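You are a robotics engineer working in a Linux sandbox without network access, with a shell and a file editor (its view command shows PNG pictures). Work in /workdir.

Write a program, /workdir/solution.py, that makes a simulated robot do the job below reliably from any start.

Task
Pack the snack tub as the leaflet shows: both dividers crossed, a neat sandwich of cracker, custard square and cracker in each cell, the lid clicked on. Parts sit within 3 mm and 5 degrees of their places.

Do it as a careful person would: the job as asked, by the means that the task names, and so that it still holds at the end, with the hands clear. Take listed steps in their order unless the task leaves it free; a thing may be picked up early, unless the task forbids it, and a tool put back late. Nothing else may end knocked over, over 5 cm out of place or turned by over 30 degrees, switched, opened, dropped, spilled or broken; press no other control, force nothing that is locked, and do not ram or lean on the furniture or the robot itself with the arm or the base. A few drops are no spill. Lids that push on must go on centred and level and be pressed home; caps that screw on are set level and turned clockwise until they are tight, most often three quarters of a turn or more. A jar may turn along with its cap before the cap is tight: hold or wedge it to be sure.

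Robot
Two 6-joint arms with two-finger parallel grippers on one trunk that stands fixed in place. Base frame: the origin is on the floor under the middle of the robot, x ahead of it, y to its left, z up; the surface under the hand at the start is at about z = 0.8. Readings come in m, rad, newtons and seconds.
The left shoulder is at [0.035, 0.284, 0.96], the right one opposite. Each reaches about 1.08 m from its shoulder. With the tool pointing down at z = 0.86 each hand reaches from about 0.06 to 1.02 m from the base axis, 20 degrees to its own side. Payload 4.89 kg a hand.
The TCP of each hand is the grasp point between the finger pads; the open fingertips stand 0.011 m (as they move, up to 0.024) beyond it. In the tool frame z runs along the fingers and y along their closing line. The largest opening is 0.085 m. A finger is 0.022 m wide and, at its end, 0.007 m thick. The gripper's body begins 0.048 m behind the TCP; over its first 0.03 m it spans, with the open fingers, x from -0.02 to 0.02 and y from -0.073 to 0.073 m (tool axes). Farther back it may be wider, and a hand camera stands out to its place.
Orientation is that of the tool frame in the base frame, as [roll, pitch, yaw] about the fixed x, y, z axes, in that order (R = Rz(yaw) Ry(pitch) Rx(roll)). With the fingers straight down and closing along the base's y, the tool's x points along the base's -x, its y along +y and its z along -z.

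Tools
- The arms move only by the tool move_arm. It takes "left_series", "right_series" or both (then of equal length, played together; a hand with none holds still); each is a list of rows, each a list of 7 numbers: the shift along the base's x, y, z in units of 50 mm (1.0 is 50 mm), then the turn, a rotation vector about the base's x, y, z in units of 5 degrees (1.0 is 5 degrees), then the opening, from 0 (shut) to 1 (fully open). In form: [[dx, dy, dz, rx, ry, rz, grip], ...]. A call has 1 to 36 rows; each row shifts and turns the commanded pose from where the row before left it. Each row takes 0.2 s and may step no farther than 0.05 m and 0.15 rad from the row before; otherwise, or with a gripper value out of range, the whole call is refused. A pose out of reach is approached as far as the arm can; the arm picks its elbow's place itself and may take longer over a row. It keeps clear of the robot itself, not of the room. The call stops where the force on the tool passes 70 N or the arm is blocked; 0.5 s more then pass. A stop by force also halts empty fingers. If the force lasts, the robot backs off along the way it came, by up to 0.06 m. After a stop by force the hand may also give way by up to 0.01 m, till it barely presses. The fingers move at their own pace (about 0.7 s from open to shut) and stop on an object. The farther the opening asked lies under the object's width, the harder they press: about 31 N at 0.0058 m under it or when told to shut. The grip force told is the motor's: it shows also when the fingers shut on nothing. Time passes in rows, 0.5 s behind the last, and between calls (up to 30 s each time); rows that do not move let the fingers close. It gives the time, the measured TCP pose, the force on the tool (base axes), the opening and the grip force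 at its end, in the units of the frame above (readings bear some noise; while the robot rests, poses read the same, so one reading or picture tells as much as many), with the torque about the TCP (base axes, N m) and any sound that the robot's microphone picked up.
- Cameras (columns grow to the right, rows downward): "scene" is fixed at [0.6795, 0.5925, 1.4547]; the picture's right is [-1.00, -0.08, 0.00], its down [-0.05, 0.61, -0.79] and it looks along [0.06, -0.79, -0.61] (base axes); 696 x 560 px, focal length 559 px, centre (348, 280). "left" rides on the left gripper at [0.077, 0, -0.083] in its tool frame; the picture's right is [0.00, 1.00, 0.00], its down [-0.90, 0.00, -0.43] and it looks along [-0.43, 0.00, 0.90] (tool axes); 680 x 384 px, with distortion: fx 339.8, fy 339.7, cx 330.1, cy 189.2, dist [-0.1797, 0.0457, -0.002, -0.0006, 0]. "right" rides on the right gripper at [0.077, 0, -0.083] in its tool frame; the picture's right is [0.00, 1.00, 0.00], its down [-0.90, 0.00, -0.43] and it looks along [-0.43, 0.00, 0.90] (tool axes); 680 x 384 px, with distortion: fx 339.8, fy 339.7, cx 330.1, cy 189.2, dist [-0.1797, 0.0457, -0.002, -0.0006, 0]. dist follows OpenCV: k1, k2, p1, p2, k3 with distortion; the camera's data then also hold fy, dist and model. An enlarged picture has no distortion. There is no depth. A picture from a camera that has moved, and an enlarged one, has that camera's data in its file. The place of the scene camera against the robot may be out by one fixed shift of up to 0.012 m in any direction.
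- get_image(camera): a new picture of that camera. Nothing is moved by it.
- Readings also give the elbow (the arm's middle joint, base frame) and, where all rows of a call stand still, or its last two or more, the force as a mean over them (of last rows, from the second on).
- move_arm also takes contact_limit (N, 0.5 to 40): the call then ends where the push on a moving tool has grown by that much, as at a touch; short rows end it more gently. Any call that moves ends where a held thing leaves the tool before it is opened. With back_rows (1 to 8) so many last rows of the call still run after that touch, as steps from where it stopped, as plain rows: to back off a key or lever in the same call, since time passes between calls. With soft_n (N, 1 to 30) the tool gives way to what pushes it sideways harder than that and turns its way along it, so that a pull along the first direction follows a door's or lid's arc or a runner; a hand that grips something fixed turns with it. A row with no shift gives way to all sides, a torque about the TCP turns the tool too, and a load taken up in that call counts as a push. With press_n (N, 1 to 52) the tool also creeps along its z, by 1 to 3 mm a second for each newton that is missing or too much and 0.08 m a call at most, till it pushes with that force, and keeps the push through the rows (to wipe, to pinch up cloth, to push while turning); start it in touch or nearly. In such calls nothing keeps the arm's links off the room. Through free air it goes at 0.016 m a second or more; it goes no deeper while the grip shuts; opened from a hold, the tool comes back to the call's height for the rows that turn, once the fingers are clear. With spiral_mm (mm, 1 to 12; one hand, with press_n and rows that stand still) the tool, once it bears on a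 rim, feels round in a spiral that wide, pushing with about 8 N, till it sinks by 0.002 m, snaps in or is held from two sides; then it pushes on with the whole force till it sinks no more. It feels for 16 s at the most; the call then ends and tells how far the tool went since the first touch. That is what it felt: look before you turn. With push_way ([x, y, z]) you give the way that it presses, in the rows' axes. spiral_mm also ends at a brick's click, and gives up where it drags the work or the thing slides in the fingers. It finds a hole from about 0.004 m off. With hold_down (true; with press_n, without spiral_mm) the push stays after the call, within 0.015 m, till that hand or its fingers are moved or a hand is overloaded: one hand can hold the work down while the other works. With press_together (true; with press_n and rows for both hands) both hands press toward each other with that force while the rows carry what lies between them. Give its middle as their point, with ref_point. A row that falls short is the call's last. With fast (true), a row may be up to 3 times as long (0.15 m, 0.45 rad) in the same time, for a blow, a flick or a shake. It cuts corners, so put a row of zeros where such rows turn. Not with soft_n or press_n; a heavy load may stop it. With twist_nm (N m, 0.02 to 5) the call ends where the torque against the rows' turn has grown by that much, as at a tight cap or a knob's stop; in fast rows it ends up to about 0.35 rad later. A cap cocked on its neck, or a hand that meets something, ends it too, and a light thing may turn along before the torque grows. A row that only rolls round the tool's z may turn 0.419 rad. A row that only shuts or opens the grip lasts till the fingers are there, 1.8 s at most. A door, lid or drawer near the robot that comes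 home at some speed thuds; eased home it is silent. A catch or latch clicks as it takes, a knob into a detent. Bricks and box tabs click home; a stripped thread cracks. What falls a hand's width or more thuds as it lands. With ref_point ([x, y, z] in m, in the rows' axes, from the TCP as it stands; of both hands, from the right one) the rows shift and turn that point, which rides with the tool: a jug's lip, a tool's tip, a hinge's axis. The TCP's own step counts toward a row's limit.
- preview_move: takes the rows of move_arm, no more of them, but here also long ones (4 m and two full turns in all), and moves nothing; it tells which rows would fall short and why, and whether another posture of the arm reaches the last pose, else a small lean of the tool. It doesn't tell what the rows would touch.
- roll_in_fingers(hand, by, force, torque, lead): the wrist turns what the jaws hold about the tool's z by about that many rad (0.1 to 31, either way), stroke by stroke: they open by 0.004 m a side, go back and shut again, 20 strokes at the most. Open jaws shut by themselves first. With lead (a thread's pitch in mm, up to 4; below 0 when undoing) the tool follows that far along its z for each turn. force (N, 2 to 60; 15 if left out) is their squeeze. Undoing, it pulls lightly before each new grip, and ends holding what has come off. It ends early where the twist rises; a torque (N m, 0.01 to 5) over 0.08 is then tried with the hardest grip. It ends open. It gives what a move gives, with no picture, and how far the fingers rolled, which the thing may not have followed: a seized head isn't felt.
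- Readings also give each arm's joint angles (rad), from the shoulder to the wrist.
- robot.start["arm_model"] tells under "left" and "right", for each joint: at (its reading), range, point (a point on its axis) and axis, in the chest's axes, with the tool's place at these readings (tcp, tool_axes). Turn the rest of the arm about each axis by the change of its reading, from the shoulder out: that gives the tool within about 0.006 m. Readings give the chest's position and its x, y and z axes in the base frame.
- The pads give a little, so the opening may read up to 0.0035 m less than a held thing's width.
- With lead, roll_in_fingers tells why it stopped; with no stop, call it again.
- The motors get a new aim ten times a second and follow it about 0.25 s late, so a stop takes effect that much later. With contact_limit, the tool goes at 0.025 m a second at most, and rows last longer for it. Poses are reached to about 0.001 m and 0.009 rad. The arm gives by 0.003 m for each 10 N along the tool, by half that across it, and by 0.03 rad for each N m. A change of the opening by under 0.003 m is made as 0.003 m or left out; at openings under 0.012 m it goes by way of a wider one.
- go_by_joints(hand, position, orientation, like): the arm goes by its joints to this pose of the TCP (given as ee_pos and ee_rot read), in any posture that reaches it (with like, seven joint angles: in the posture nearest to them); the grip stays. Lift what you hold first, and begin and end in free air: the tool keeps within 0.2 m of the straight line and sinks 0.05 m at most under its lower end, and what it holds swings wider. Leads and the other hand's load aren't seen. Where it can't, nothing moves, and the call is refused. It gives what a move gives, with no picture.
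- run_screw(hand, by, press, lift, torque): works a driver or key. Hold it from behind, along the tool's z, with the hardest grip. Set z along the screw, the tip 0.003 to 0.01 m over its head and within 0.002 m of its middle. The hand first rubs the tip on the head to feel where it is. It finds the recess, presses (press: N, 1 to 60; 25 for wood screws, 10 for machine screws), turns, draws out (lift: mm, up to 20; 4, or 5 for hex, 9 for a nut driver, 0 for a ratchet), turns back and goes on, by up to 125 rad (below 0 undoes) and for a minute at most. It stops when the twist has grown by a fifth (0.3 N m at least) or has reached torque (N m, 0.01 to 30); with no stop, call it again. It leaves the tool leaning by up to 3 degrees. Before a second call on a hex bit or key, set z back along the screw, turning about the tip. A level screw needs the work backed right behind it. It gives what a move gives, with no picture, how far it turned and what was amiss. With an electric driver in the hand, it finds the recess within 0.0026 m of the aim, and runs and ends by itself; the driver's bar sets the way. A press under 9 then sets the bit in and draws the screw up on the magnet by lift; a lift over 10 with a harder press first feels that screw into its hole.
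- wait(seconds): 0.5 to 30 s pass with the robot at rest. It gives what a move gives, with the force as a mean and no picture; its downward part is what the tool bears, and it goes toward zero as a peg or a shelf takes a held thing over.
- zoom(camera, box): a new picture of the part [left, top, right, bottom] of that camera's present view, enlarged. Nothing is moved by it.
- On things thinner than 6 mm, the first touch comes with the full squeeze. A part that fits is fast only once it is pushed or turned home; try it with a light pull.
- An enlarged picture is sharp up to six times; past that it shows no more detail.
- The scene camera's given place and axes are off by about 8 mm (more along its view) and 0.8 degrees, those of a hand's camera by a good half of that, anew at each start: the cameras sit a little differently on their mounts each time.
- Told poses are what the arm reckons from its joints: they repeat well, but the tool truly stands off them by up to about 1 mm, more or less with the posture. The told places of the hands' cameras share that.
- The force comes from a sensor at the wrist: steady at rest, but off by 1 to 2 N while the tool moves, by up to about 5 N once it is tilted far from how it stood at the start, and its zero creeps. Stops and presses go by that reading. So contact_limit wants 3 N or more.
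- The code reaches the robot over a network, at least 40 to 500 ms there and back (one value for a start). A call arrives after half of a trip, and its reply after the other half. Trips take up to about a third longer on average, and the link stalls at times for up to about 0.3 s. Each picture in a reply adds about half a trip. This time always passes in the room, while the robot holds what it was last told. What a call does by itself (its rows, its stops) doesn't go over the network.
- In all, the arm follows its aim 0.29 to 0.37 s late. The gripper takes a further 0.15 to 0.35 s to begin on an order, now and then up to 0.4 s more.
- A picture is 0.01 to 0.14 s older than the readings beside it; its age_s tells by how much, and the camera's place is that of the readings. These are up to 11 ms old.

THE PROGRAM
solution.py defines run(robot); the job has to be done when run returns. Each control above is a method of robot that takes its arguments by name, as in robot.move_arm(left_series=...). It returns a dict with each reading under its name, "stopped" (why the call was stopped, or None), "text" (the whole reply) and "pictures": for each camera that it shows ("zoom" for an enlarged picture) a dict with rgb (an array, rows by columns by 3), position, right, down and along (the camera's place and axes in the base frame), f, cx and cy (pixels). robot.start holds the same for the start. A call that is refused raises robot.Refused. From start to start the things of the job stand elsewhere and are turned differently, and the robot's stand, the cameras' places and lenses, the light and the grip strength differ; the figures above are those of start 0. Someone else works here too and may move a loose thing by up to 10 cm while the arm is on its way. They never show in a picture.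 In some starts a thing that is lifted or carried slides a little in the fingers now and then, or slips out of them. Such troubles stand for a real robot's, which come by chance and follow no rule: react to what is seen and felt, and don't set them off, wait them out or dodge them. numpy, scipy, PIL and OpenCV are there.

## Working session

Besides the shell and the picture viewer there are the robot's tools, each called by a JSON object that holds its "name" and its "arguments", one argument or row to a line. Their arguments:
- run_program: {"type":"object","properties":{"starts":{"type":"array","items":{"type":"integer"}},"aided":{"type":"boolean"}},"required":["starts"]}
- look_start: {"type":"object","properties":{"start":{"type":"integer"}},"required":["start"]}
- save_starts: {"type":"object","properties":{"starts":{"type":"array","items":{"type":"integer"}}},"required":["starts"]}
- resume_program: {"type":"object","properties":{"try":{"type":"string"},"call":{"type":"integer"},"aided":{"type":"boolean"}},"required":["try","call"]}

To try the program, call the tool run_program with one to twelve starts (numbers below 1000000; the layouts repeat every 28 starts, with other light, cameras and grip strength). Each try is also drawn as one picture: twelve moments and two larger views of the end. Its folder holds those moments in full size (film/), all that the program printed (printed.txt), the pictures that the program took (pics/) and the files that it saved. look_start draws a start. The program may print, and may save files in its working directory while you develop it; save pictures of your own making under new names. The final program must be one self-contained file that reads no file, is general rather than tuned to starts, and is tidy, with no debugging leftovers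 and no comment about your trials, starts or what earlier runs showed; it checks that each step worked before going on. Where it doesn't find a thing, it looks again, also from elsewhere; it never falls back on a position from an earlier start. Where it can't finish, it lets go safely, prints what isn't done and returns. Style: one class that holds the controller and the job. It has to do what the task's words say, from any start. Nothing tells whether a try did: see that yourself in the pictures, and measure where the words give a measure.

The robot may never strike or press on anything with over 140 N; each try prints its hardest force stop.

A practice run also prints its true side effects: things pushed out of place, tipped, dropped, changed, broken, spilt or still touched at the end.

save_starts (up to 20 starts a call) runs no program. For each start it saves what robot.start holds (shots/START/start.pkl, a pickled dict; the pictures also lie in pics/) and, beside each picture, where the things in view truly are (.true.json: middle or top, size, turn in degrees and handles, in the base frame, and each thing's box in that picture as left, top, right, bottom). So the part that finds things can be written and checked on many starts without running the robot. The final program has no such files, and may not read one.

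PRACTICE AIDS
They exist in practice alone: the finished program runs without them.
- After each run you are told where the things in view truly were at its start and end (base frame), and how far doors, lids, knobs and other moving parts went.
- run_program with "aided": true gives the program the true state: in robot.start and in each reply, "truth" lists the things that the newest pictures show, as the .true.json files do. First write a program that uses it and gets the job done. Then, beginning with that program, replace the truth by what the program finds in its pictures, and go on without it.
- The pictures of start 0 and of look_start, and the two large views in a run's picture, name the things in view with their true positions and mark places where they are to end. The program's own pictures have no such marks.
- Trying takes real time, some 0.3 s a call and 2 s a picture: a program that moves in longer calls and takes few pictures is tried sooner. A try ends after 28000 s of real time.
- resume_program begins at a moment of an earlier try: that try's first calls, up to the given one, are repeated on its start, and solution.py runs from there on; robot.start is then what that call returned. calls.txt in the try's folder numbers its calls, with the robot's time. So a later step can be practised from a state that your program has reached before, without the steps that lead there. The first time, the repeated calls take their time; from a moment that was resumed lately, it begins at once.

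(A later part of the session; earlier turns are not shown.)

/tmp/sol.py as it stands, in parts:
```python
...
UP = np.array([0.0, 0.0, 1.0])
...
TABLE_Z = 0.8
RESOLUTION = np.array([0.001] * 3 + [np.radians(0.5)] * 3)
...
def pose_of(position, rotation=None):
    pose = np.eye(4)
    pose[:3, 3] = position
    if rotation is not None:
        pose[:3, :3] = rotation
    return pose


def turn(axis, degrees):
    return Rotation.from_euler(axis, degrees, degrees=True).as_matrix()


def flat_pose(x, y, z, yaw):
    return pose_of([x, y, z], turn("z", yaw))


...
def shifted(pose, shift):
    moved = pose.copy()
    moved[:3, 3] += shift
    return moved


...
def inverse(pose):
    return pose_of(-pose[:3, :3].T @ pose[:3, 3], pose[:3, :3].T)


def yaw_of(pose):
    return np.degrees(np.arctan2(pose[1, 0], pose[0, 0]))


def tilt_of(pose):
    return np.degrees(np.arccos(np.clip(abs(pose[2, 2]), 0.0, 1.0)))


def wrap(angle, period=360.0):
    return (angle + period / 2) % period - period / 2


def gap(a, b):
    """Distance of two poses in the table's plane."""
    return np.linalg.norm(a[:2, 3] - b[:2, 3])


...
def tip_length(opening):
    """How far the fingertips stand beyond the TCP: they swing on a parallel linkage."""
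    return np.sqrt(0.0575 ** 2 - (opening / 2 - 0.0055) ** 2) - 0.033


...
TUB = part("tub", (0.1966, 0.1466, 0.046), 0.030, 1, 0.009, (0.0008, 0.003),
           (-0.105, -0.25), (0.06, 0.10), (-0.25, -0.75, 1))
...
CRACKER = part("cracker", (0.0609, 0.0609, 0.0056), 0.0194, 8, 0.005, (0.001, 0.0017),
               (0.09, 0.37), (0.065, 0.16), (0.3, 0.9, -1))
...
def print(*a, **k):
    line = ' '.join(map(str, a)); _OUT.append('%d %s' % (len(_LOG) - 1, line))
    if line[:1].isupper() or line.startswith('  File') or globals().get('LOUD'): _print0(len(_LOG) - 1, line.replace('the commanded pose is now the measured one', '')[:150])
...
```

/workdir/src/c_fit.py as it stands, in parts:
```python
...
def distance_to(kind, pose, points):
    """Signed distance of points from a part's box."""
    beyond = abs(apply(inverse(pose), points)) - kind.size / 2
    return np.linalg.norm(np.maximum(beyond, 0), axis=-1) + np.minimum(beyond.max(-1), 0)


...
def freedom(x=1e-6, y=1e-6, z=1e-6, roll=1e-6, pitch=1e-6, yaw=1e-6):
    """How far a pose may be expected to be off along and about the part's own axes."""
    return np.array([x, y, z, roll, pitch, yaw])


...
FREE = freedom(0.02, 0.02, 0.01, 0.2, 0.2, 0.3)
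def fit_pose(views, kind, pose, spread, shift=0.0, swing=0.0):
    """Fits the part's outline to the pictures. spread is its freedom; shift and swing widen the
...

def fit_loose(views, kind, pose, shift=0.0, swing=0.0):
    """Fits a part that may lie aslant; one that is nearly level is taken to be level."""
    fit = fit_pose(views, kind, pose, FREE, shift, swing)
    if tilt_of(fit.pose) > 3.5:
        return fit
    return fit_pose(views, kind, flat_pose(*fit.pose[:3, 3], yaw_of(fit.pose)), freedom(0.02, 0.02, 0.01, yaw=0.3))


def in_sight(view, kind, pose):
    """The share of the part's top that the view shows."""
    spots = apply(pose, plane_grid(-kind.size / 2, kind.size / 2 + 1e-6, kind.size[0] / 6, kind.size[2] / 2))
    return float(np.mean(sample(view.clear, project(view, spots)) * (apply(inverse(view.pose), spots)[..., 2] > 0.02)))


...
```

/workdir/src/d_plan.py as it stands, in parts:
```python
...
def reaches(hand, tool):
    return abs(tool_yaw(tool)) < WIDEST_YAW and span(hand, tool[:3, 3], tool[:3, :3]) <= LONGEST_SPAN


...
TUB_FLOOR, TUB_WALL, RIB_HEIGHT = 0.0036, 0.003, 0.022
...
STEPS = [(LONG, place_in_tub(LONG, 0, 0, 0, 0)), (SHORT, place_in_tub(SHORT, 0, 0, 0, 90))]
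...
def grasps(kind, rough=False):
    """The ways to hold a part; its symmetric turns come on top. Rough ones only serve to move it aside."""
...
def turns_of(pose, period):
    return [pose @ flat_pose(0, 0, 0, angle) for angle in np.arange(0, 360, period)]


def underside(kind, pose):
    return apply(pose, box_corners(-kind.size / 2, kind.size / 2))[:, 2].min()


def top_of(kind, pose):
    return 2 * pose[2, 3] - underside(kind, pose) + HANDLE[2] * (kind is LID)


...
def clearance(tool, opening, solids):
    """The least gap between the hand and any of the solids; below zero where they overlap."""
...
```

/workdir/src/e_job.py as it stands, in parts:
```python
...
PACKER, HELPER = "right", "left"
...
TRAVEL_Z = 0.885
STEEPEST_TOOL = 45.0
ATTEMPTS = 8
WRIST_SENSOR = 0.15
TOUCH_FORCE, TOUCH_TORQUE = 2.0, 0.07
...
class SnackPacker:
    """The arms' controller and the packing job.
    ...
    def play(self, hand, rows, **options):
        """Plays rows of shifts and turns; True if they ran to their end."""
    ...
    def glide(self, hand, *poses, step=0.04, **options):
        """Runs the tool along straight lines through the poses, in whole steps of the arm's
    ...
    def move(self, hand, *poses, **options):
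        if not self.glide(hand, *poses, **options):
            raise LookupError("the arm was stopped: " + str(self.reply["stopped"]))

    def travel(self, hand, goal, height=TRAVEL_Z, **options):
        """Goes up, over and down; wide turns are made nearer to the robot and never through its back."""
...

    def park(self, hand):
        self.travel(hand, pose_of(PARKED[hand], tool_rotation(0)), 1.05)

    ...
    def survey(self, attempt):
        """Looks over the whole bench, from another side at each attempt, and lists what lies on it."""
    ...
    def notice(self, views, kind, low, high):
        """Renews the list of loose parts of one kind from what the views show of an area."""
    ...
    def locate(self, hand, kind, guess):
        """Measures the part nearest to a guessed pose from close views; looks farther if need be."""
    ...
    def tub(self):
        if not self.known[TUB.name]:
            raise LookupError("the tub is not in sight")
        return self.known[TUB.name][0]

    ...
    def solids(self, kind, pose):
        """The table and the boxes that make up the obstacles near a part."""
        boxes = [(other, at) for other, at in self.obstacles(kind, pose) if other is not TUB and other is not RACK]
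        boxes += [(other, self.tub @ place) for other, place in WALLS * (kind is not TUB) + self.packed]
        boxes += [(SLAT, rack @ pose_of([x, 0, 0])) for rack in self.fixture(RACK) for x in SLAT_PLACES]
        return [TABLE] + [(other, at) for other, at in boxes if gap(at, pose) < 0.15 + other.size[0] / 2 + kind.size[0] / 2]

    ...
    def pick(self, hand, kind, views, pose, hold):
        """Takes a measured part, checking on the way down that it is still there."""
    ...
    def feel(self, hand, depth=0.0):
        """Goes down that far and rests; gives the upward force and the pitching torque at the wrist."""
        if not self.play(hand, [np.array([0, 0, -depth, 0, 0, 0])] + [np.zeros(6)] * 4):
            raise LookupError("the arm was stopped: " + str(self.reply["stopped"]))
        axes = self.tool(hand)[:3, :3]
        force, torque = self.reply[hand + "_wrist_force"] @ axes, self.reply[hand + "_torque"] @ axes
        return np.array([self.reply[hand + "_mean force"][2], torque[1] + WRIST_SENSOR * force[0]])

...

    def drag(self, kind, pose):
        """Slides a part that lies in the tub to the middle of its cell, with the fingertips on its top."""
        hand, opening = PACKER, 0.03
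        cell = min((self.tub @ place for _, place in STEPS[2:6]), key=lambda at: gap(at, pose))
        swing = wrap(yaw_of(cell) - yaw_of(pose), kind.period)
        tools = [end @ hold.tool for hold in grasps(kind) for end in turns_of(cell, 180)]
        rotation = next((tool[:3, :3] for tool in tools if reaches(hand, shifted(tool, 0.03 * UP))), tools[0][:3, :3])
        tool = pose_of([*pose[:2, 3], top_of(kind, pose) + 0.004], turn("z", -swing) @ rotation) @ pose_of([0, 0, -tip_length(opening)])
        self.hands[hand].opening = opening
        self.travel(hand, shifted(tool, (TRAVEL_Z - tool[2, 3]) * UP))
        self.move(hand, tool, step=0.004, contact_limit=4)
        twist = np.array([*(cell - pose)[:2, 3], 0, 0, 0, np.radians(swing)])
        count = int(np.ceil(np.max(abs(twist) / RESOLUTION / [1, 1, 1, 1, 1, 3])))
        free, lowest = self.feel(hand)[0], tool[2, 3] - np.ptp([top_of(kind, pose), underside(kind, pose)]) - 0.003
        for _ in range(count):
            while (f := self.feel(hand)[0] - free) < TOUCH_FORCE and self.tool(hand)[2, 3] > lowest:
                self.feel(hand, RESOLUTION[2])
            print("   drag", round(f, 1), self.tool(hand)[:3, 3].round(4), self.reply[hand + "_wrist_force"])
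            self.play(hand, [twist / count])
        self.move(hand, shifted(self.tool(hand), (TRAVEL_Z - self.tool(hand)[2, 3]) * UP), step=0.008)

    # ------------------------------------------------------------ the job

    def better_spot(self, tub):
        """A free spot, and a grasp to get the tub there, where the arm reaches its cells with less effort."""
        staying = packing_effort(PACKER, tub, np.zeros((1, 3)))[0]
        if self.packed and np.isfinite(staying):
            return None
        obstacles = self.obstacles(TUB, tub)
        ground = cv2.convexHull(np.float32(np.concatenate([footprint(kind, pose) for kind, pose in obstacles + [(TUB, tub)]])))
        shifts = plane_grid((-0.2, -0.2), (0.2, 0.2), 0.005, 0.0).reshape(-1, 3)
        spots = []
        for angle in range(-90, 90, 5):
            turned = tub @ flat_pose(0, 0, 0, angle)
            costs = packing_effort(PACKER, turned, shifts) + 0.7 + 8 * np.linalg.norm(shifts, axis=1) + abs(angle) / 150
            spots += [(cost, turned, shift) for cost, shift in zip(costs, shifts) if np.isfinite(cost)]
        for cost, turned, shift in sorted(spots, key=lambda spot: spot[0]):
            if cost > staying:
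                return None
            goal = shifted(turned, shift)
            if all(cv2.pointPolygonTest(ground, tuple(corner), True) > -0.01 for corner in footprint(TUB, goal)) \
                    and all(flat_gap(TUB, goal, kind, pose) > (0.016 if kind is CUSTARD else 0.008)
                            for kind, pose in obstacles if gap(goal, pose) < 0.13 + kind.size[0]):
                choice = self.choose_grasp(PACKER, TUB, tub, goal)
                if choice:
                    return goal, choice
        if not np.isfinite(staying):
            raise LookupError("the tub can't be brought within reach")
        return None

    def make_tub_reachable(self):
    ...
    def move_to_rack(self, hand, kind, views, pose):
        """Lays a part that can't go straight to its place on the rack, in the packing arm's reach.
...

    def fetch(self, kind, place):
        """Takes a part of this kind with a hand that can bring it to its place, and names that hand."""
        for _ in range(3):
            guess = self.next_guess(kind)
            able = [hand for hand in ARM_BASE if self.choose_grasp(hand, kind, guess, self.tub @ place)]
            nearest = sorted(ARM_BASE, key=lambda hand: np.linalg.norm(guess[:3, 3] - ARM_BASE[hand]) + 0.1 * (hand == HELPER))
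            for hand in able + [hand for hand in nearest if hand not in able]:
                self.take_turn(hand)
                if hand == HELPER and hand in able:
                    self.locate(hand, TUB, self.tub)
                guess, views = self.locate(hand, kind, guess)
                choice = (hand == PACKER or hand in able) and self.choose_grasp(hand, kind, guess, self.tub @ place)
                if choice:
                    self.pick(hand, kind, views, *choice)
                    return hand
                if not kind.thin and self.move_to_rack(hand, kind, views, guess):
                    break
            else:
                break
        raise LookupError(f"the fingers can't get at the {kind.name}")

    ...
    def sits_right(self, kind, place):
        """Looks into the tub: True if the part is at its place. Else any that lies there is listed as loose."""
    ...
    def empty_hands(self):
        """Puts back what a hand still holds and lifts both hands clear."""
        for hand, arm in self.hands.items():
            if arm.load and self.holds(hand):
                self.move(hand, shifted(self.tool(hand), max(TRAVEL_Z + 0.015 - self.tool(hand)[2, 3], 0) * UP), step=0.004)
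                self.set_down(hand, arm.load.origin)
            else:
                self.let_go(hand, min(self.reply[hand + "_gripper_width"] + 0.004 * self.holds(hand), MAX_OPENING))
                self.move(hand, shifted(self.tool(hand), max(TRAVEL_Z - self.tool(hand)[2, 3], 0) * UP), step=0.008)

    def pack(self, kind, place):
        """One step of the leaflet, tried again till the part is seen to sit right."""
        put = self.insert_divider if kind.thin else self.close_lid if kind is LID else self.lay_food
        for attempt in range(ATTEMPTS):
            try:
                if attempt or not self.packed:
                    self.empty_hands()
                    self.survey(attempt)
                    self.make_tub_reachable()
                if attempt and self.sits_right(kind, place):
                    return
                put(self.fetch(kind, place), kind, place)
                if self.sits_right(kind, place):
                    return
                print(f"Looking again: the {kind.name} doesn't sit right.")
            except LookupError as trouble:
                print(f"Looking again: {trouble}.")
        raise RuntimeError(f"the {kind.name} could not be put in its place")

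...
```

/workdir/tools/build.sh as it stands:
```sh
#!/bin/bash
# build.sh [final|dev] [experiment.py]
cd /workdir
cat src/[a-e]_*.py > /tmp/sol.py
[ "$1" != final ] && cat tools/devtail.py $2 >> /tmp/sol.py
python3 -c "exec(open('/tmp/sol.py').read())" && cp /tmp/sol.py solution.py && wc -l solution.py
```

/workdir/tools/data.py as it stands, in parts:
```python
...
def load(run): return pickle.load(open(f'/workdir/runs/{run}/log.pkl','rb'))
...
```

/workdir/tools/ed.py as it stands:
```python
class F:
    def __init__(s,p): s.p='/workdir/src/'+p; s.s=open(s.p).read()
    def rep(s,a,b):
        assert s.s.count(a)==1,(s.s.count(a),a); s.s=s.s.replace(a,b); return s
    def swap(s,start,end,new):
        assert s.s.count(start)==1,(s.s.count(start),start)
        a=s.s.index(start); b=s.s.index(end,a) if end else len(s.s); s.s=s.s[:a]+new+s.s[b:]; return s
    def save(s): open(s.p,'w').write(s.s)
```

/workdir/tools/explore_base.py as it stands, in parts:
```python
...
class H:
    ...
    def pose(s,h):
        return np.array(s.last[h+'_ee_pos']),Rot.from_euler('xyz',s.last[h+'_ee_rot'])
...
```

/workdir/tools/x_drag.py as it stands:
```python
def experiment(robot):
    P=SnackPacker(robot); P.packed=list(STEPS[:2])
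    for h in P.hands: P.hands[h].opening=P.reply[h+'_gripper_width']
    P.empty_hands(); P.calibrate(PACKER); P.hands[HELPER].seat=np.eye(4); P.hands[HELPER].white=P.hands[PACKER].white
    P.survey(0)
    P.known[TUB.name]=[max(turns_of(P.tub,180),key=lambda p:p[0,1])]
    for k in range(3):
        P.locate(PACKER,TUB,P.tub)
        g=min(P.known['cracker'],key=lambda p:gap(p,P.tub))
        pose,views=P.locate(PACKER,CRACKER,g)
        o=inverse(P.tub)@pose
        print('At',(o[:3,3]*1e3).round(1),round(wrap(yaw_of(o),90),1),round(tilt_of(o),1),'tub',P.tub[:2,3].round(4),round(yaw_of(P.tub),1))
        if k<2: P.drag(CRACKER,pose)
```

{"name": "resume_program", "arguments": {
  "try": "028_start1",
  "call": 359,
  "aided": true
}}

```text
start 1: the program ran to its end; ended at 1852 s after 778 calls; force stops 0; side effects: none; picture: runs/029_start1/film.png
truly, at the start (base frame, m): snack tub middle [0.826, -0.005, 0.823], turned -91.0 degrees; long divider middle [0.862, -0.26, 0.823], turned -76.0 degrees; short divider middle [0.808, -0.273, 0.823], turned -76.0 degrees; plain cracker middle [0.601, 0.276, 0.817], turned -91.0 degrees; plain cracker middle [0.671, 0.273, 0.817], turned -91.0 degrees; custard square middle [0.665, -0.358, 0.805], turned -91.0 degrees; plain cracker middle [0.597, 0.186, 0.817], turned -93.0 degrees; plain cracker middle [0.667, 0.183, 0.817], turned -95.0 degrees; custard square middle [0.704, -0.236, 0.813], turned -90.0 degrees; plain cracker middle [0.594, 0.096, 0.817], turned -93.0 degrees; plain cracker middle [0.664, 0.093, 0.817], turned -95.0 degrees; custard square middle [0.573, -0.104, 0.813], turned -38.0 degrees; plain cracker middle [0.59, 0.006, 0.817], turned -90.0 degrees; plain cracker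 middle [0.66, 0.003, 0.817], turned -92.0 degrees; custard square middle [0.625, -0.218, 0.813], turned -79.0 degrees; snack tub lid middle [0.801, 0.238, 0.814], turned -94.0 degrees
truly, at the end (base frame, m): snack tub middle [0.894, -0.033, 0.823], turned -98.0 degrees; long divider middle [0.894, -0.033, 0.819], turned -98.0 degrees; short divider middle [0.894, -0.033, 0.819], turned -8.0 degrees; plain cracker middle [0.608, 0.273, 0.817], turned -89.0 degrees; plain cracker middle [0.678, 0.272, 0.817], turned -89.0 degrees; custard square middle [0.665, -0.358, 0.805], turned -91.0 degrees; plain cracker middle [0.607, 0.183, 0.817], turned -92.0 degrees; plain cracker middle [0.677, 0.182, 0.817], turned -93.0 degrees; custard square middle [0.704, -0.236, 0.813], turned -90.0 degrees; plain cracker middle [0.715, 0.061, 0.813], turned -98.0 degrees; plain cracker middle [0.934, 0.021, 0.807], turned -98.0 degrees; custard square middle [0.573, -0.104, 0.813], turned -38.0 degrees; plain cracker middle [0.604, 0.003, 0.817], turned -88.0 degrees; plain cracker middle [0.74, -0.004, 0.807], turned -103.0 degrees; custard square middle [0.625, -0.218, 0.813], turned -79.0 degrees; snack tub lid middle [0.801, 0.238, 0.814], turned -94.0 degrees
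44 At [ -19.9 -141.1   -5.7] -0.3 0.0 tub [ 0.8004 -0.0186] -91.1
296 At [ -81.6 -260.8   -5.7] 6.0 0.0 tub [ 0.8451 -0.0193] -97.6
778 At [  -7.9 -156.2  -15.5] -5.0 10.2 tub [ 0.8933 -0.0329] -97.8
```

```bash
cd /workdir/tools; python3 - <<'E'
s=open('x_drag.py').read()
s=s.replace("""        P.locate(PACKER,TUB,P.tub)
        g=min(P.known['cracker'],key=lambda p:gap(p,P.tub))
""","""        tub,views=P.locate(PACKER,TUB,P.tub); P.notice(views,CRACKER,tub[:2,3]-0.12,tub[:2,3]+0.12)
        g=min(P.known['cracker'],key=lambda p:gap(p,P.tub))
        assert gap(g,tub)<0.09
""")
open('x_drag.py','w').write(s)
E
./build.sh dev /workdir/tools/x_drag.py
```

```text
1686 solution.py
```

{"name": "resume_program", "arguments": {
  "try": "028_start1",
  "call": 359,
  "aided": true
}}

```text
start 1: the program ran to its end; ended at 1026 s after 194 calls; force stops 0; side effects: none; picture: runs/030_start1/film.png
truly, at the start (base frame, m): snack tub middle [0.826, -0.005, 0.823], turned -91.0 degrees; long divider middle [0.862, -0.26, 0.823], turned -76.0 degrees; short divider middle [0.808, -0.273, 0.823], turned -76.0 degrees; plain cracker middle [0.601, 0.276, 0.817], turned -91.0 degrees; plain cracker middle [0.671, 0.273, 0.817], turned -91.0 degrees; custard square middle [0.665, -0.358, 0.805], turned -91.0 degrees; plain cracker middle [0.597, 0.186, 0.817], turned -93.0 degrees; plain cracker middle [0.667, 0.183, 0.817], turned -95.0 degrees; custard square middle [0.704, -0.236, 0.813], turned -90.0 degrees; plain cracker middle [0.594, 0.096, 0.817], turned -93.0 degrees; plain cracker middle [0.664, 0.093, 0.817], turned -95.0 degrees; custard square middle [0.573, -0.104, 0.813], turned -38.0 degrees; plain cracker middle [0.59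, 0.006, 0.817], turned -90.0 degrees; plain cracker middle [0.66, 0.003, 0.817], turned -92.0 degrees; custard square middle [0.625, -0.218, 0.813], turned -79.0 degrees; snack tub lid middle [0.801, 0.238, 0.814], turned -94.0 degrees
truly, at the end (base frame, m): snack tub middle [0.8, -0.021, 0.823], turned -91.0 degrees; long divider middle [0.8, -0.021, 0.819], turned -91.0 degrees; short divider middle [0.8, -0.021, 0.819], turned -1.0 degrees; plain cracker middle [0.601, 0.276, 0.817], turned -91.0 degrees; plain cracker middle [0.671, 0.273, 0.817], turned -91.0 degrees; custard square middle [0.665, -0.358, 0.805], turned -91.0 degrees; plain cracker middle [0.597, 0.186, 0.817], turned -93.0 degrees; plain cracker middle [0.667, 0.183, 0.817], turned -95.0 degrees; custard square middle [0.704, -0.236, 0.813], turned -90.0 degrees; plain cracker middle [0.594, 0.096, 0.817], turned -93.0 degrees; plain cracker middle [0.828, 0.036, 0.822], turned -91.0 degrees; custard square middle [0.573, -0.104, 0.813], turned -38.0 degrees; plain cracker middle [0.59, 0.006, 0.817], turned -90.0 degrees; plain cracker middle [0.66, 0.003, 0.817], turned -92.0 degrees; custard square middle [0.625, -0.218, 0.813], turned -79.0 degrees; snack tub lid middle [0.801, 0.238, 0.814], turned -94.0 degrees
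50 At [-58.3  26.3  -0.8] 0.3 30.4 tub [ 0.8004 -0.0185] -91.1
124 At [-57.4  25.3  -1.2] 0.7 27.7 tub [ 0.7999 -0.0191] -91.0
194 At [-57.   25.6  -1.5] 0.9 27.7 tub [ 0.7991 -0.0202] -90.9
```

```bash
cd /workdir/; cat runs/030_start1/out.txt | cut -c1-120 | head -60
```

```text
50   fallen? cracker (array([0.8278, 0.0393, 0.8222]), 30, np.float64(0.88))
50 At [-58.3  26.3  -0.8] 0.3 30.4 tub [ 0.8004 -0.0185] -91.1
84    drag 3.9 [0.8275 0.0396 0.8529] [-0.8, 0.0, 4.6]
86    drag 3.5 [0.8283 0.0387 0.8529] [-0.5, 0.2, 4.0]
88    drag 2.7 [0.8292 0.0377 0.8529] [0.2, 0.1, 3.2]
90    drag 2.0 [0.8301 0.0368 0.8529] [-0.4, 0.4, 2.5]
96    drag 3.1 [0.8309 0.0359 0.8509] [-0.5, 0.2, 3.6]
98    drag 4.8 [0.8318 0.035  0.8509] [-0.2, 1.5, 5.3]
102    drag 2.3 [0.8326 0.0341 0.8499] [-0.2, 0.2, 2.8]
104    drag 2.2 [0.8335 0.0332 0.8499] [0.1, 0.6, 2.5]
108    drag 2.4 [0.8344 0.0323 0.8489] [0.2, -0.2, 2.6]
112    drag 3.5 [0.8352 0.0314 0.8479] [-0.5, 0.2, 4.2]
114    drag 2.7 [0.8361 0.0305 0.8479] [-0.1, 1.1, 3.1]
124 At [-57.4  25.3  -1.2] 0.7 27.7 tub [ 0.7999 -0.0191] -91.0
150    drag 2.1 [0.8258 0.0373 0.8556] [0.1, -0.4, 2.6]
154    drag 2.3 [0.8267 0.0365 0.8546] [0.0, -0.5, 3.0]
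158    drag 2.4 [0.8277 0.0357 0.8536] [-0.5, 0.0, 3.1]
162    drag 3.9 [0.8286 0.0349 0.8526] [-0.3, 0.6, 4.5]
164    drag 3.0 [0.8296 0.034  0.8526] [-0.7, 0.7, 3.5]
168    drag 2.3 [0.8306 0.0332 0.8516] [0.2, -0.1, 2.9]
172    drag 3.6 [0.8315 0.0324 0.8506] [0.3, -0.3, 4.0]
174    drag 3.1 [0.8325 0.0316 0.8506] [0.3, 0.4, 3.9]
176    drag 2.2 [0.8334 0.0307 0.8506] [-0.2, -0.2, 2.9]
182    drag 2.8 [0.8344 0.0299 0.8486] [0.5, 0.6, 3.6]
184    drag 2.7 [0.8353 0.0291 0.8486] [-0.3, 1.0, 3.5]
194 At [-57.   25.6  -1.5] 0.9 27.7 tub [ 0.7991 -0.0202] -90.9
```

```bash
cd /workdir/; grep -a drag runs/029_start1/out.txt | awk 'NR%9==1' | cut -c1-120 | head -40; cd tools; python3 - <<'E'
from dbg import *
L=load('029_start1')
for i,e in enumerate(L):
    if e['call']=='get_image' and e['stack'][-3]=='look_round':
        print(i,[(t['name'][:12],np.round(t['centre'],3).tolist(),round(t['yaw'])) for t in e['reply']['truth'] if t['name'] in('snack tub',) or 'rack' in t['name'] and (t['name']!='plain cracker' or abs(t['centre'][1]-0.03)<0.09)])
E
```

```text
62    drag 4.0 [0.6595 0.0039 0.8409] [-0.3, -0.3, 4.6]
80    drag 4.0 [0.6684 0.0062 0.8409] [-1.8, -0.6, 4.7]
98    drag 4.1 [0.6774 0.0084 0.8409] [-1.2, 0.3, 4.8]
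116    drag 5.1 [0.6864 0.0107 0.8409] [-1.7, -0.5, 5.7]
134    drag 5.3 [0.6954 0.013  0.8409] [-2.3, 0.0, 6.2]
152    drag 4.5 [0.7043 0.0152 0.8409] [-2.6, -1.3, 5.1]
172    drag 3.1 [0.7133 0.0175 0.8399] [-0.2, 0.3, 4.0]
192    drag 0.1 [0.7223 0.0198 0.8389] [-0.4, 0.5, 0.8]
210    drag -0.5 [0.7312 0.022  0.8389] [-0.5, 0.4, 0.1]
228    drag 0.3 [0.7402 0.0243 0.8389] [-0.4, 0.4, 1.1]
246    drag -0.9 [0.7492 0.0266 0.8389] [0.1, 0.8, -0.2]
264    drag -0.3 [0.7582 0.0288 0.8389] [-1.1, 0.1, 0.3]
316    drag 3.2 [0.5991 0.0949 0.8419] [-0.7, 0.8, 4.4]
334    drag 3.0 [0.6081 0.0924 0.8419] [-1.7, 0.0, 3.9]
354    drag 3.7 [0.6171 0.0898 0.8409] [-1.5, 0.5, 4.2]
372    drag 4.4 [0.626  0.0873 0.8409] [-1.2, 1.0, 5.4]
390    drag 5.0 [0.635  0.0847 0.8409] [-1.3, 0.7, 6.0]
408    drag 3.9 [0.644  0.0821 0.8409] [-1.6, 0.8, 4.7]
426    drag 4.3 [0.653  0.0796 0.8409] [-1.5, 0.5, 5.1]
444    drag 4.9 [0.662  0.077  0.8409] [-1.4, 0.9, 5.8]
462    drag 4.3 [0.6709 0.0744 0.8409] [-1.5, 0.7, 5.1]
480    drag 3.8 [0.6799 0.0719 0.8409] [-2.6, 0.5, 4.7]
498    drag 4.5 [0.6889 0.0693 0.8409] [-1.2, 0.5, 5.3]
516    drag 4.4 [0.6979 0.0668 0.8409] [-0.7, -0.4, 5.2]
534    drag 4.7 [0.7069 0.0642 0.8409] [-1.4, 0.4, 5.4]
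552    drag 4.0 [0.7158 0.0616 0.8409] [0.5, -1.1, 4.9]
574    drag 1.7 [0.7248 0.0591 0.8389] [-0.1, -0.2, 2.4]
592    drag -0.6 [0.7338 0.0565 0.8389] [0.6, -0.7, 0.4]
610    drag -1.0 [0.7428 0.054  0.8389] [-0.5, 0.8, -0.1]
628    drag -0.7 [0.7518 0.0514 0.8389] [-0.3, 0.2, 0.1]
646    drag -0.9 [0.7607 0.0488 0.8389] [-0.3, 0.1, 0.2]
664    drag -0.6 [0.7697 0.0463 0.8389] [-0.2, -0.2, 0.6]
682    drag -0.4 [0.7787 0.0437 0.8389] [-0.6, 0.2, 0.2]
700    drag -0.6 [0.7877 0.0412 0.8389] [-1.3, -0.1, 0.0]
718    drag -0.2 [0.7967 0.0386 0.8389] [-0.8, -0.3, 0.6]
736    drag -0.7 [0.8056 0.036  0.8389] [-0.2, -0.6, 0.2]
754    drag -0.7 [0.8146 0.0335 0.8389] [-0.4, 0.6, 0.1]
38 [('snack tub', [0.801, -0.019, 0.823], -91), ('plain cracke', [0.594, 0.096, 0.817], -93), ('plain cracke', [0.829, 0.039, 0.822], -91), ('plain cracke', [0.59, 0.006, 0.817], -90), ('plain cracke', [0.66, 0.003, 0.817], -92)]
40 [('snack tub', [0.801, -0.019, 0.823], -91), ('plain cracke', [0.594, 0.096, 0.817], -93), ('plain cracke', [0.829, 0.039, 0.822], -91), ('plain cracke', [0.59, 0.006, 0.817], -90), ('plain cracke', [0.66, 0.003, 0.817], -92)]
42 [('snack tub', [0.801, -0.019, 0.823], -91), ('plain cracke', [0.594, 0.096, 0.817], -93), ('plain cracke', [0.829, 0.039, 0.822], -91), ('plain cracke', [0.59, 0.006, 0.817], -90), ('plain cracke', [0.66, 0.003, 0.817], -92)]
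44 [('snack tub', [0.801, -0.019, 0.823], -91), ('plain cracke', [0.594, 0.096, 0.817], -93), ('plain cracke', [0.829, 0.039, 0.822], -91), ('plain cracke', [0.59, 0.006, 0.817], -90), ('plain cracke', [0.66, 0.003, 0.817], -92)]
280 [('snack tub', [0.846, -0.02, 0.823], -98), ('plain cracke', [0.598, 0.096, 0.817], -92), ('plain cracke', [0.885, 0.035, 0.807], -98), ('plain cracke', [0.596, 0.006, 0.817], -89), ('plain cracke', [0.708, 0.018, 0.813], -92)]
282 [('snack tub', [0.846, -0.02, 0.823], -98), ('plain cracke', [0.598, 0.096, 0.817], -92), ('plain cracke', [0.885, 0.035, 0.807], -98), ('plain cracke', [0.596, 0.006, 0.817], -89), ('plain cracke', [0.708, 0.018, 0.813], -92)]
284 [('snack tub', [0.846, -0.02, 0.823], -98), ('plain cracke', [0.598, 0.096, 0.817], -92), ('plain cracke', [0.885, 0.035, 0.807], -98), ('plain cracke', [0.596, 0.006, 0.817], -89), ('plain cracke', [0.708, 0.018, 0.813], -92)]
286 [('snack tub', [0.846, -0.02, 0.823], -98), ('plain cracke', [0.598, 0.096, 0.817], -92), ('plain cracke', [0.885, 0.035, 0.807], -98), ('plain cracke', [0.596, 0.006, 0.817], -89), ('plain cracke', [0.708, 0.018, 0.813], -92)]
288 [('snack tub', [0.846, -0.02, 0.823], -98), ('plain cracke', [0.598, 0.096, 0.817], -92), ('plain cracke', [0.885, 0.035, 0.807], -98), ('plain cracke', [0.596, 0.006, 0.817], -89), ('plain cracke', [0.708, 0.018, 0.813], -92)]
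290 [('snack tub', [0.846, -0.02, 0.823], -98), ('plain cracke', [0.598, 0.096, 0.817], -92), ('plain cracke', [0.885, 0.035, 0.807], -98), ('plain cracke', [0.596, 0.006, 0.817], -89), ('plain cracke', [0.708, 0.018, 0.813], -92)]
292 [('snack tub', [0.846, -0.02, 0.823], -98), ('plain cracke', [0.598, 0.096, 0.817], -92), ('plain cracke', [0.885, 0.035, 0.807], -98), ('plain cracke', [0.596, 0.006, 0.817], -89), ('plain cracke', [0.708, 0.018, 0.813], -92)]
294 [('snack tub', [0.846, -0.02, 0.823], -98), ('plain cracke', [0.598, 0.096, 0.817], -92), ('plain cracke', [0.885, 0.035, 0.807], -98), ('plain cracke', [0.596, 0.006, 0.817], -89), ('plain cracke', [0.708, 0.018, 0.813], -92)]
296 [('snack tub', [0.846, -0.02, 0.823], -98), ('plain cracke', [0.598, 0.096, 0.817], -92), ('plain cracke', [0.885, 0.035, 0.807], -98), ('plain cracke', [0.596, 0.006, 0.817], -89), ('plain cracke', [0.708, 0.018, 0.813], -92)]
758 [('snack tub', [0.894, -0.033, 0.823], -98), ('plain cracke', [0.715, 0.061, 0.813], -98), ('plain cracke', [0.934, 0.021, 0.807], -98), ('plain cracke', [0.604, 0.003, 0.817], -88), ('plain cracke', [0.74, -0.004, 0.807], -103)]
760 [('snack tub', [0.894, -0.033, 0.823], -98), ('plain cracke', [0.715, 0.061, 0.813], -98), ('plain cracke', [0.934, 0.021, 0.807], -98), ('plain cracke', [0.604, 0.003, 0.817], -88), ('plain cracke', [0.74, -0.004, 0.807], -103)]
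762 [('snack tub', [0.894, -0.033, 0.823], -98), ('plain cracke', [0.715, 0.061, 0.813], -98), ('plain cracke', [0.934, 0.021, 0.807], -98), ('plain cracke', [0.604, 0.003, 0.817], -88), ('plain cracke', [0.74, -0.004, 0.807], -103)]
764 [('snack tub', [0.894, -0.033, 0.823], -98), ('plain cracke', [0.715, 0.061, 0.813], -98), ('plain cracke', [0.934, 0.021, 0.807], -98), ('plain cracke', [0.604, 0.003, 0.817], -88), ('plain cracke', [0.74, -0.004, 0.807], -103)]
766 [('snack tub', [0.894, -0.033, 0.823], -98), ('plain cracke', [0.715, 0.061, 0.813], -98), ('plain cracke', [0.934, 0.021, 0.807], -98), ('plain cracke', [0.604, 0.003, 0.817], -88), ('plain cracke', [0.74, -0.004, 0.807], -103)]
768 [('snack tub', [0.894, -0.033, 0.823], -98), ('plain cracke', [0.715, 0.061, 0.813], -98), ('plain cracke', [0.934, 0.021, 0.807], -98), ('plain cracke', [0.604, 0.003, 0.817], -88), ('plain cracke', [0.74, -0.004, 0.807], -103)]
770 [('snack tub', [0.894, -0.033, 0.823], -98), ('plain cracke', [0.715, 0.061, 0.813], -98), ('plain cracke', [0.934, 0.021, 0.807], -98), ('plain cracke', [0.604, 0.003, 0.817], -88), ('plain cracke', [0.74, -0.004, 0.807], -103)]
772 [('snack tub', [0.894, -0.033, 0.823], -98), ('plain cracke', [0.715, 0.061, 0.813], -98), ('plain cracke', [0.934, 0.021, 0.807], -98), ('plain cracke', [0.604, 0.003, 0.817], -88), ('plain cracke', [0.74, -0.004, 0.807], -103)]
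774 [('snack tub', [0.894, -0.033, 0.823], -98), ('plain cracke', [0.715, 0.061, 0.813], -98), ('plain cracke', [0.934, 0.021, 0.807], -98), ('plain cracke', [0.604, 0.003, 0.817], -88), ('plain cracke', [0.74, -0.004, 0.807], -103)]
776 [('snack tub', [0.894, -0.033, 0.823], -98), ('plain cracke', [0.715, 0.061, 0.813], -98), ('plain cracke', [0.934, 0.021, 0.807], -98), ('plain cracke', [0.604, 0.003, 0.817], -88), ('plain cracke', [0.74, -0.004, 0.807], -103)]
778 [('snack tub', [0.894, -0.033, 0.823], -98), ('plain cracke', [0.715, 0.061, 0.813], -98), ('plain cracke', [0.934, 0.021, 0.807], -98), ('plain cracke', [0.604, 0.003, 0.817], -88), ('plain cracke', [0.74, -0.004, 0.807], -103)]
```

{"name": "resume_program", "arguments": {
  "try": "028_start6",
  "call": 419,
  "aided": true
}}

```text
start 6: the program ran to its end; ended at 1041 s after 96 calls; force stops 0; side effects: none; picture: runs/031_start6/film.png
truly, at the start (base frame, m): snack tub middle [0.864, -0.09, 0.823], turned -90.0 degrees; long divider middle [0.923, -0.32, 0.823], turned -63.0 degrees; short divider middle [0.873, -0.345, 0.823], turned -63.0 degrees; plain cracker middle [0.65, 0.273, 0.817], turned -92.0 degrees; plain cracker middle [0.719, 0.268, 0.817], turned -92.0 degrees; custard square middle [0.73, -0.154, 0.813], turned -33.0 degrees; plain cracker middle [0.644, 0.183, 0.817], turned -95.0 degrees; plain cracker middle [0.714, 0.179, 0.817], turned -96.0 degrees; custard square middle [0.739, -0.329, 0.813], turned 28.0 degrees; plain cracker middle [0.638, 0.093, 0.817], turned -94.0 degrees; plain cracker middle [0.708, 0.089, 0.817], turned -96.0 degrees; custard square middle [0.615, -0.196, 0.812], turned -174.0 degrees; plain cracker middle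 [0.632, 0.003, 0.817], turned -91.0 degrees; plain cracker middle [0.702, -0.001, 0.817], turned -93.0 degrees; custard square middle [0.654, -0.276, 0.813], turned -92.0 degrees; snack tub lid middle [0.866, 0.201, 0.814], turned -93.0 degrees
truly, at the end (base frame, m): snack tub middle [0.856, -0.094, 0.823], turned -72.0 degrees; long divider middle [0.856, -0.094, 0.819], turned -72.0 degrees; short divider middle [0.856, -0.094, 0.819], turned 18.0 degrees; plain cracker middle [0.65, 0.273, 0.817], turned -92.0 degrees; plain cracker middle [0.719, 0.268, 0.817], turned -92.0 degrees; custard square middle [0.73, -0.154, 0.813], turned -33.0 degrees; plain cracker middle [0.644, 0.183, 0.817], turned -95.0 degrees; plain cracker middle [0.714, 0.179, 0.817], turned -96.0 degrees; custard square middle [0.739, -0.329, 0.813], turned 28.0 degrees; plain cracker middle [0.638, 0.093, 0.817], turned -94.0 degrees; plain cracker middle [0.836, -0.151, 0.807], turned -72.0 degrees; custard square middle [0.615, -0.196, 0.812], turned -174.0 degrees; plain cracker middle [0.632, 0.003, 0.817], turned -91.0 degrees; plain cracker middle [0.875, -0.038, 0.807], turned -72.0 degrees; custard square middle [0.654, -0.276, 0.813], turned -92.0 degrees; snack tub lid middle [0.866, 0.201, 0.814], turned -93.0 degrees
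44 At [ 43.9 -36.4 -17.7] -4.9 0.0 tub [ 0.8545 -0.0942] -72.7
72 At [ 46.2 -36.7 -17.9] -2.2 0.0 tub [ 0.8547 -0.0945] -72.7
96 At [-48.4  35.1 -16.7] 0.2 0.0 tub [ 0.8548 -0.0945] -72.7
```

```bash
cd /workdir/; cat runs/031_start6/out.txt | cut -c1-120 | head -60
```

```text
44 At [ 43.9 -36.4 -17.7] -4.9 0.0 tub [ 0.8545 -0.0942] -72.7
54    drag 2.3 [ 0.8327 -0.1466  0.8323] [1.0, -1.1, 2.4]
56    drag 2.6 [ 0.8331 -0.1475  0.8323] [1.1, -0.1, 2.8]
58    drag 2.8 [ 0.8334 -0.1483  0.8323] [1.2, -0.1, 2.9]
60    drag 2.7 [ 0.8338 -0.1492  0.8323] [0.5, -0.5, 2.9]
62    drag 2.6 [ 0.8341 -0.15    0.8323] [0.4, -0.4, 2.8]
72 At [ 46.2 -36.7 -17.9] -2.2 0.0 tub [ 0.8547 -0.0945] -72.7
84    drag 2.7 [ 0.8337 -0.1496  0.8314] [0.1, -1.2, 2.8]
86    drag 2.8 [ 0.8344 -0.1506  0.8314] [0.0, -0.6, 2.9]
96 At [-48.4  35.1 -16.7] 0.2 0.0 tub [ 0.8548 -0.0945] -72.7
```

```bash
cd /workdir/tools; cat > /tmp/e2.py <<'E'
from ed import F
F('c_fit.py').swap('def fit_loose(','def in_sight(','''def fit_loose(views, kind, pose, shift=0.0, swing=0.0):
    """Fits a part that may lie aslant; one that is nearly level is taken to be level."""
    fit = fit_pose(views, kind, pose, FREE, shift, swing)
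    tilt = tilt_of(fit.pose)
    if tilt > 8:
        return fit
    level = fit_pose(views, kind, flat_pose(*fit.pose[:3, 3], yaw_of(fit.pose)), freedom(0.02, 0.02, 0.01, yaw=0.3))
    return level if tilt < 3.5 or level.support > fit.support - 0.03 else fit


''').save()
f=F('e_job.py')
f.swap('    def drag(self, kind, pose):','    # ------------------------------------------------------------ the job','''    def drag(self, hand, twist, depth):
        """Keeps the fingertips pressed lightly on a part, that far down at most, and takes it along."""
        count = int(np.ceil(np.max(abs(twist) / RESOLUTION / [1, 1, 1, 1, 1, 3])))
        free, lowest = self.feel(hand)[0], self.tool(hand)[2, 3] - depth
        for _ in range(count + 1):
            while self.feel(hand)[0] - free < TOUCH_FORCE and self.tool(hand)[2, 3] > lowest:
                self.feel(hand, RESOLUTION[2])
            self.play(hand, [twist / count])
        self.feel(hand)

    def nudge(self, hand, kind, pose):
        """Brings food that lies askew in the tub to the middle of its cell: by its high edge if
        it leans and the fingers get behind that, else by its top."""
        leans = tilt_of(pose) > 10
        downhill = pose[:3, 2] * [1, 1, 0] / np.sin(np.radians(tilt_of(pose))) if leans else np.zeros(3)
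        cell = min((self.tub @ place for _, place in STEPS[2:6]), key=lambda at: gap(at, shifted(pose, 0.02 * downhill)))
        shift, swing = (cell - pose)[:3, 3] * [1, 1, 0], wrap(yaw_of(cell) - yaw_of(pose), kind.period)
        tools = [end @ hold.tool for hold in grasps(kind) for end in turns_of(cell, 180)]
        tool = next((tool for tool in tools if reaches(hand, shifted(tool, 0.04 * UP))), tools[0])
        tool = pose_of([*pose[:2, 3], top_of(kind, pose) + 0.004], turn("z", -swing) @ tool[:3, :3])
        tool = tool @ pose_of([0, 0, -tip_length(NUDGE_OPENING)])
        behind = shifted(tool, -0.0075 * UP)
        while leans and clearance(behind, NUDGE_OPENING, [(kind, pose)]) < 0.003:
            behind = shifted(behind, -0.001 * downhill)
        pushes = leans and clearance(behind, NUDGE_OPENING, self.solids(kind, pose)) > 0
        start = behind if pushes else tool
        self.hands[hand].opening = NUDGE_OPENING
        self.failed_grasps, self.stray = [], pose
        self.travel(hand, shifted(start, (TRAVEL_Z + 0.01 - start[2, 3]) * UP))
        self.move(hand, start, step=0.004, contact_limit=4)
        print("Nudge", kind.name, pushes, (shift * 1e3).round(1), round(swing), round(tilt_of(pose)))
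        if pushes:
            self.glide(hand, shifted(start, (max(shift @ downhill, 0.0) + 0.007) * downhill), step=0.002, contact_limit=4)
        else:
            self.drag(hand, np.array([*shift, 0, 0, np.radians(swing)]), 2 * (top_of(kind, pose) - pose[2, 3]) + 0.003)
        self.lift_clear(hand)

''')
f.rep('''    def park(self, hand):''','''    def lift_clear(self, hand, height=TRAVEL_Z, step=0.008):
        self.move(hand, shifted(self.tool(hand), max(height - self.tool(hand)[2, 3], 0.0) * UP), step=step)

    def park(self, hand):''')
f.rep('''                self.move(hand, shifted(self.tool(hand), max(TRAVEL_Z + 0.015 - self.tool(hand)[2, 3], 0) * UP), step=0.004)
''','''                self.lift_clear(hand, TRAVEL_Z + 0.015, 0.004)
''')
f.rep('''                self.move(hand, shifted(self.tool(hand), max(TRAVEL_Z - self.tool(hand)[2, 3], 0) * UP), step=0.008)
''','''                self.lift_clear(hand)
''')
f.rep('ATTEMPTS = 8\n','ATTEMPTS = 12\nNUDGE_OPENING = 0.03\n')
f.rep('''        """Takes a part of this kind with a hand that can bring it to its place, and names that hand."""''','''        """Takes a part of this kind with a hand that can bring it to its place, and names that hand.
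        Food that lies askew in the tub may be nudged instead; then no hand is named."""''')
f.rep('''                if choice:
                    self.pick(hand, kind, views, *choice)
                    return hand
                if not kind.thin and self.move_to_rack(hand, kind, views, guess):
                    break
''','''                in_tub = kind in FOOD and distance_to(TUB, self.tub, guess[:3, 3]) < 0.005
                if in_tub and self.wants_nudge(kind, guess, place):
                    return self.nudge(hand, kind, guess)
                if choice:
                    self.pick(hand, kind, views, *choice)
                    return hand
                if not kind.thin and self.move_to_rack(hand, kind, views, guess):
                    break
                if in_tub:
                    return self.nudge(hand, kind, guess)
''')
f.rep('''    def fetch(self, kind, place):''','''    def wants_nudge(self, kind, pose, place):
        """Whether food in the tub lies on the floor of its own cell, or has already eluded the fingers."""
        off = inverse(self.tub @ place) @ pose
        at_home = np.linalg.norm(off[:2, 3]) < 0.025 and underside(kind, pose) < TABLE_Z + TUB_FLOOR + 0.003 and NUDGE_ALL(kind, off)
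        return at_home or any(gap(pose, failed) < 0.03 for failed in self.failed_grasps)

    def fetch(self, kind, place):''')
f.rep(" and underside(kind, pose) < TABLE_Z + TUB_FLOOR + 0.003 and NUDGE_ALL(kind, off)"," and abs(underside(kind, off) + kind.size[2] / 2) < 0.003")
f.rep('''                put(self.fetch(kind, place), kind, place)
''','''                hand = self.fetch(kind, place)
                if hand:
                    put(hand, kind, place)
''')
f.rep("in_tub = kind in FOOD and","in_tub = kind.period == 90.0 and")
f.save()
E
PYTHONPATH=. python3 /tmp/e2.py
cat > x_resume.py <<'E'
def experiment(robot):
    """goes on with the job from a resumed moment: N steps are packed"""
    P=SnackPacker(robot); P.packed=list(STEPS[:N])
    for h in P.hands: P.hands[h].opening=P.reply[h+'_gripper_width']
    P.empty_hands(); P.survey(0)
    P.known[TUB.name]=[max(turns_of(P.tub,180),key=lambda p:p[0,1])]
    for kind,place in STEPS[N:N+MORE]:
        if len(P.packed)>N or not P.sits_right(kind,place): P.pack(kind,place)
        P.packed.append((kind,place))
E
(echo "N,MORE=2,1"; cat x_resume.py) > /tmp/x.py; ./build.sh dev /tmp/x.py
```

```text
1718 solution.py
```

{"name": "resume_program", "arguments": {
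  "try": "028_start1",
  "call": 359,
  "aided": true
}}

```text
start 1: the program ran to its end; ended at 2059 s after 494 calls; force stops 0; side effects: none; picture: runs/032_start1/film.png
truly, at the start (base frame, m): snack tub middle [0.826, -0.005, 0.823], turned -91.0 degrees; long divider middle [0.862, -0.26, 0.823], turned -76.0 degrees; short divider middle [0.808, -0.273, 0.823], turned -76.0 degrees; plain cracker middle [0.601, 0.276, 0.817], turned -91.0 degrees; plain cracker middle [0.671, 0.273, 0.817], turned -91.0 degrees; custard square middle [0.665, -0.358, 0.805], turned -91.0 degrees; plain cracker middle [0.597, 0.186, 0.817], turned -93.0 degrees; plain cracker middle [0.667, 0.183, 0.817], turned -95.0 degrees; custard square middle [0.704, -0.236, 0.813], turned -90.0 degrees; plain cracker middle [0.594, 0.096, 0.817], turned -93.0 degrees; plain cracker middle [0.664, 0.093, 0.817], turned -95.0 degrees; custard square middle [0.573, -0.104, 0.813], turned -38.0 degrees; plain cracker middle [0.59, 0.006, 0.817], turned -90.0 degrees; plain cracker middle [0.66, 0.003, 0.817], turned -92.0 degrees; custard square middle [0.625, -0.218, 0.813], turned -79.0 degrees; snack tub lid middle [0.801, 0.238, 0.814], turned -94.0 degrees
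truly, at the end (base frame, m): snack tub middle [0.801, -0.019, 0.823], turned -91.0 degrees; long divider middle [0.801, -0.018, 0.819], turned -91.0 degrees; short divider middle [0.802, -0.018, 0.819], turned -1.0 degrees; plain cracker middle [0.601, 0.276, 0.817], turned -91.0 degrees; plain cracker middle [0.671, 0.273, 0.817], turned -91.0 degrees; custard square middle [0.665, -0.358, 0.805], turned -91.0 degrees; plain cracker middle [0.597, 0.186, 0.817], turned -93.0 degrees; plain cracker middle [0.667, 0.183, 0.817], turned -95.0 degrees; custard square middle [0.704, -0.236, 0.813], turned -90.0 degrees; plain cracker middle [0.594, 0.096, 0.817], turned -93.0 degrees; plain cracker middle [0.829, 0.039, 0.822], turned -91.0 degrees; custard square middle [0.573, -0.104, 0.813], turned -38.0 degrees; plain cracker middle [0.59, 0.006, 0.817], turned -90.0 degrees; plain cracker middle [0.66, 0.003, 0.817], turned -92.0 degrees; custard square middle [0.625, -0.218, 0.813], turned -79.0 degrees; snack tub lid middle [0.801, 0.238, 0.814], turned -94.0 degrees
64 Nudge cracker True [10.6 -9.8 -0. ] -1 28
70 Looking again: the cracker doesn't sit right.
102 Nudge cracker True [ 10.6 -10.2  -0. ] 0 28
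108 Looking again: the cracker doesn't sit right.
140 Nudge cracker True [ 10.7 -10.2  -0. ] 0 28
146 Looking again: the cracker doesn't sit right.
178 Nudge cracker True [ 10.6 -10.3  -0. ] 0 28
184 Looking again: the cracker doesn't sit right.
216 Nudge cracker True [ 10.8 -10.   -0. ] 0 28
222 Looking again: the cracker doesn't sit right.
254 Nudge cracker True [10.6 -9.9 -0. ] -1 28
260 Looking again: the cracker doesn't sit right.
292 Nudge cracker True [ 10.5 -10.2  -0. ] -1 28
298 Looking again: the cracker doesn't sit right.
330 Nudge cracker True [ 9.1 -9.9 -0. ] -1 32
336 Looking again: the cracker doesn't sit right.
368 Nudge cracker True [ 10.6 -10.1  -0. ] -1 28
374 Looking again: the cracker doesn't sit right.
406 Nudge cracker True [ 10.9 -10.1  -0. ] -1 28
412 Looking again: the cracker doesn't sit right.
450 Nudge cracker True [  9.3 -10.   -0. ] 0 31
456 Looking again: the cracker doesn't sit right.
488 Nudge cracker True [ 10.9 -10.   -0. ] 0 28
494 Looking again: the cracker doesn't sit right.
  File "solution.py", line 1717, in experiment
  File "solution.py", line 1636, in pack
RuntimeError: the cracker could not be put in its place
```

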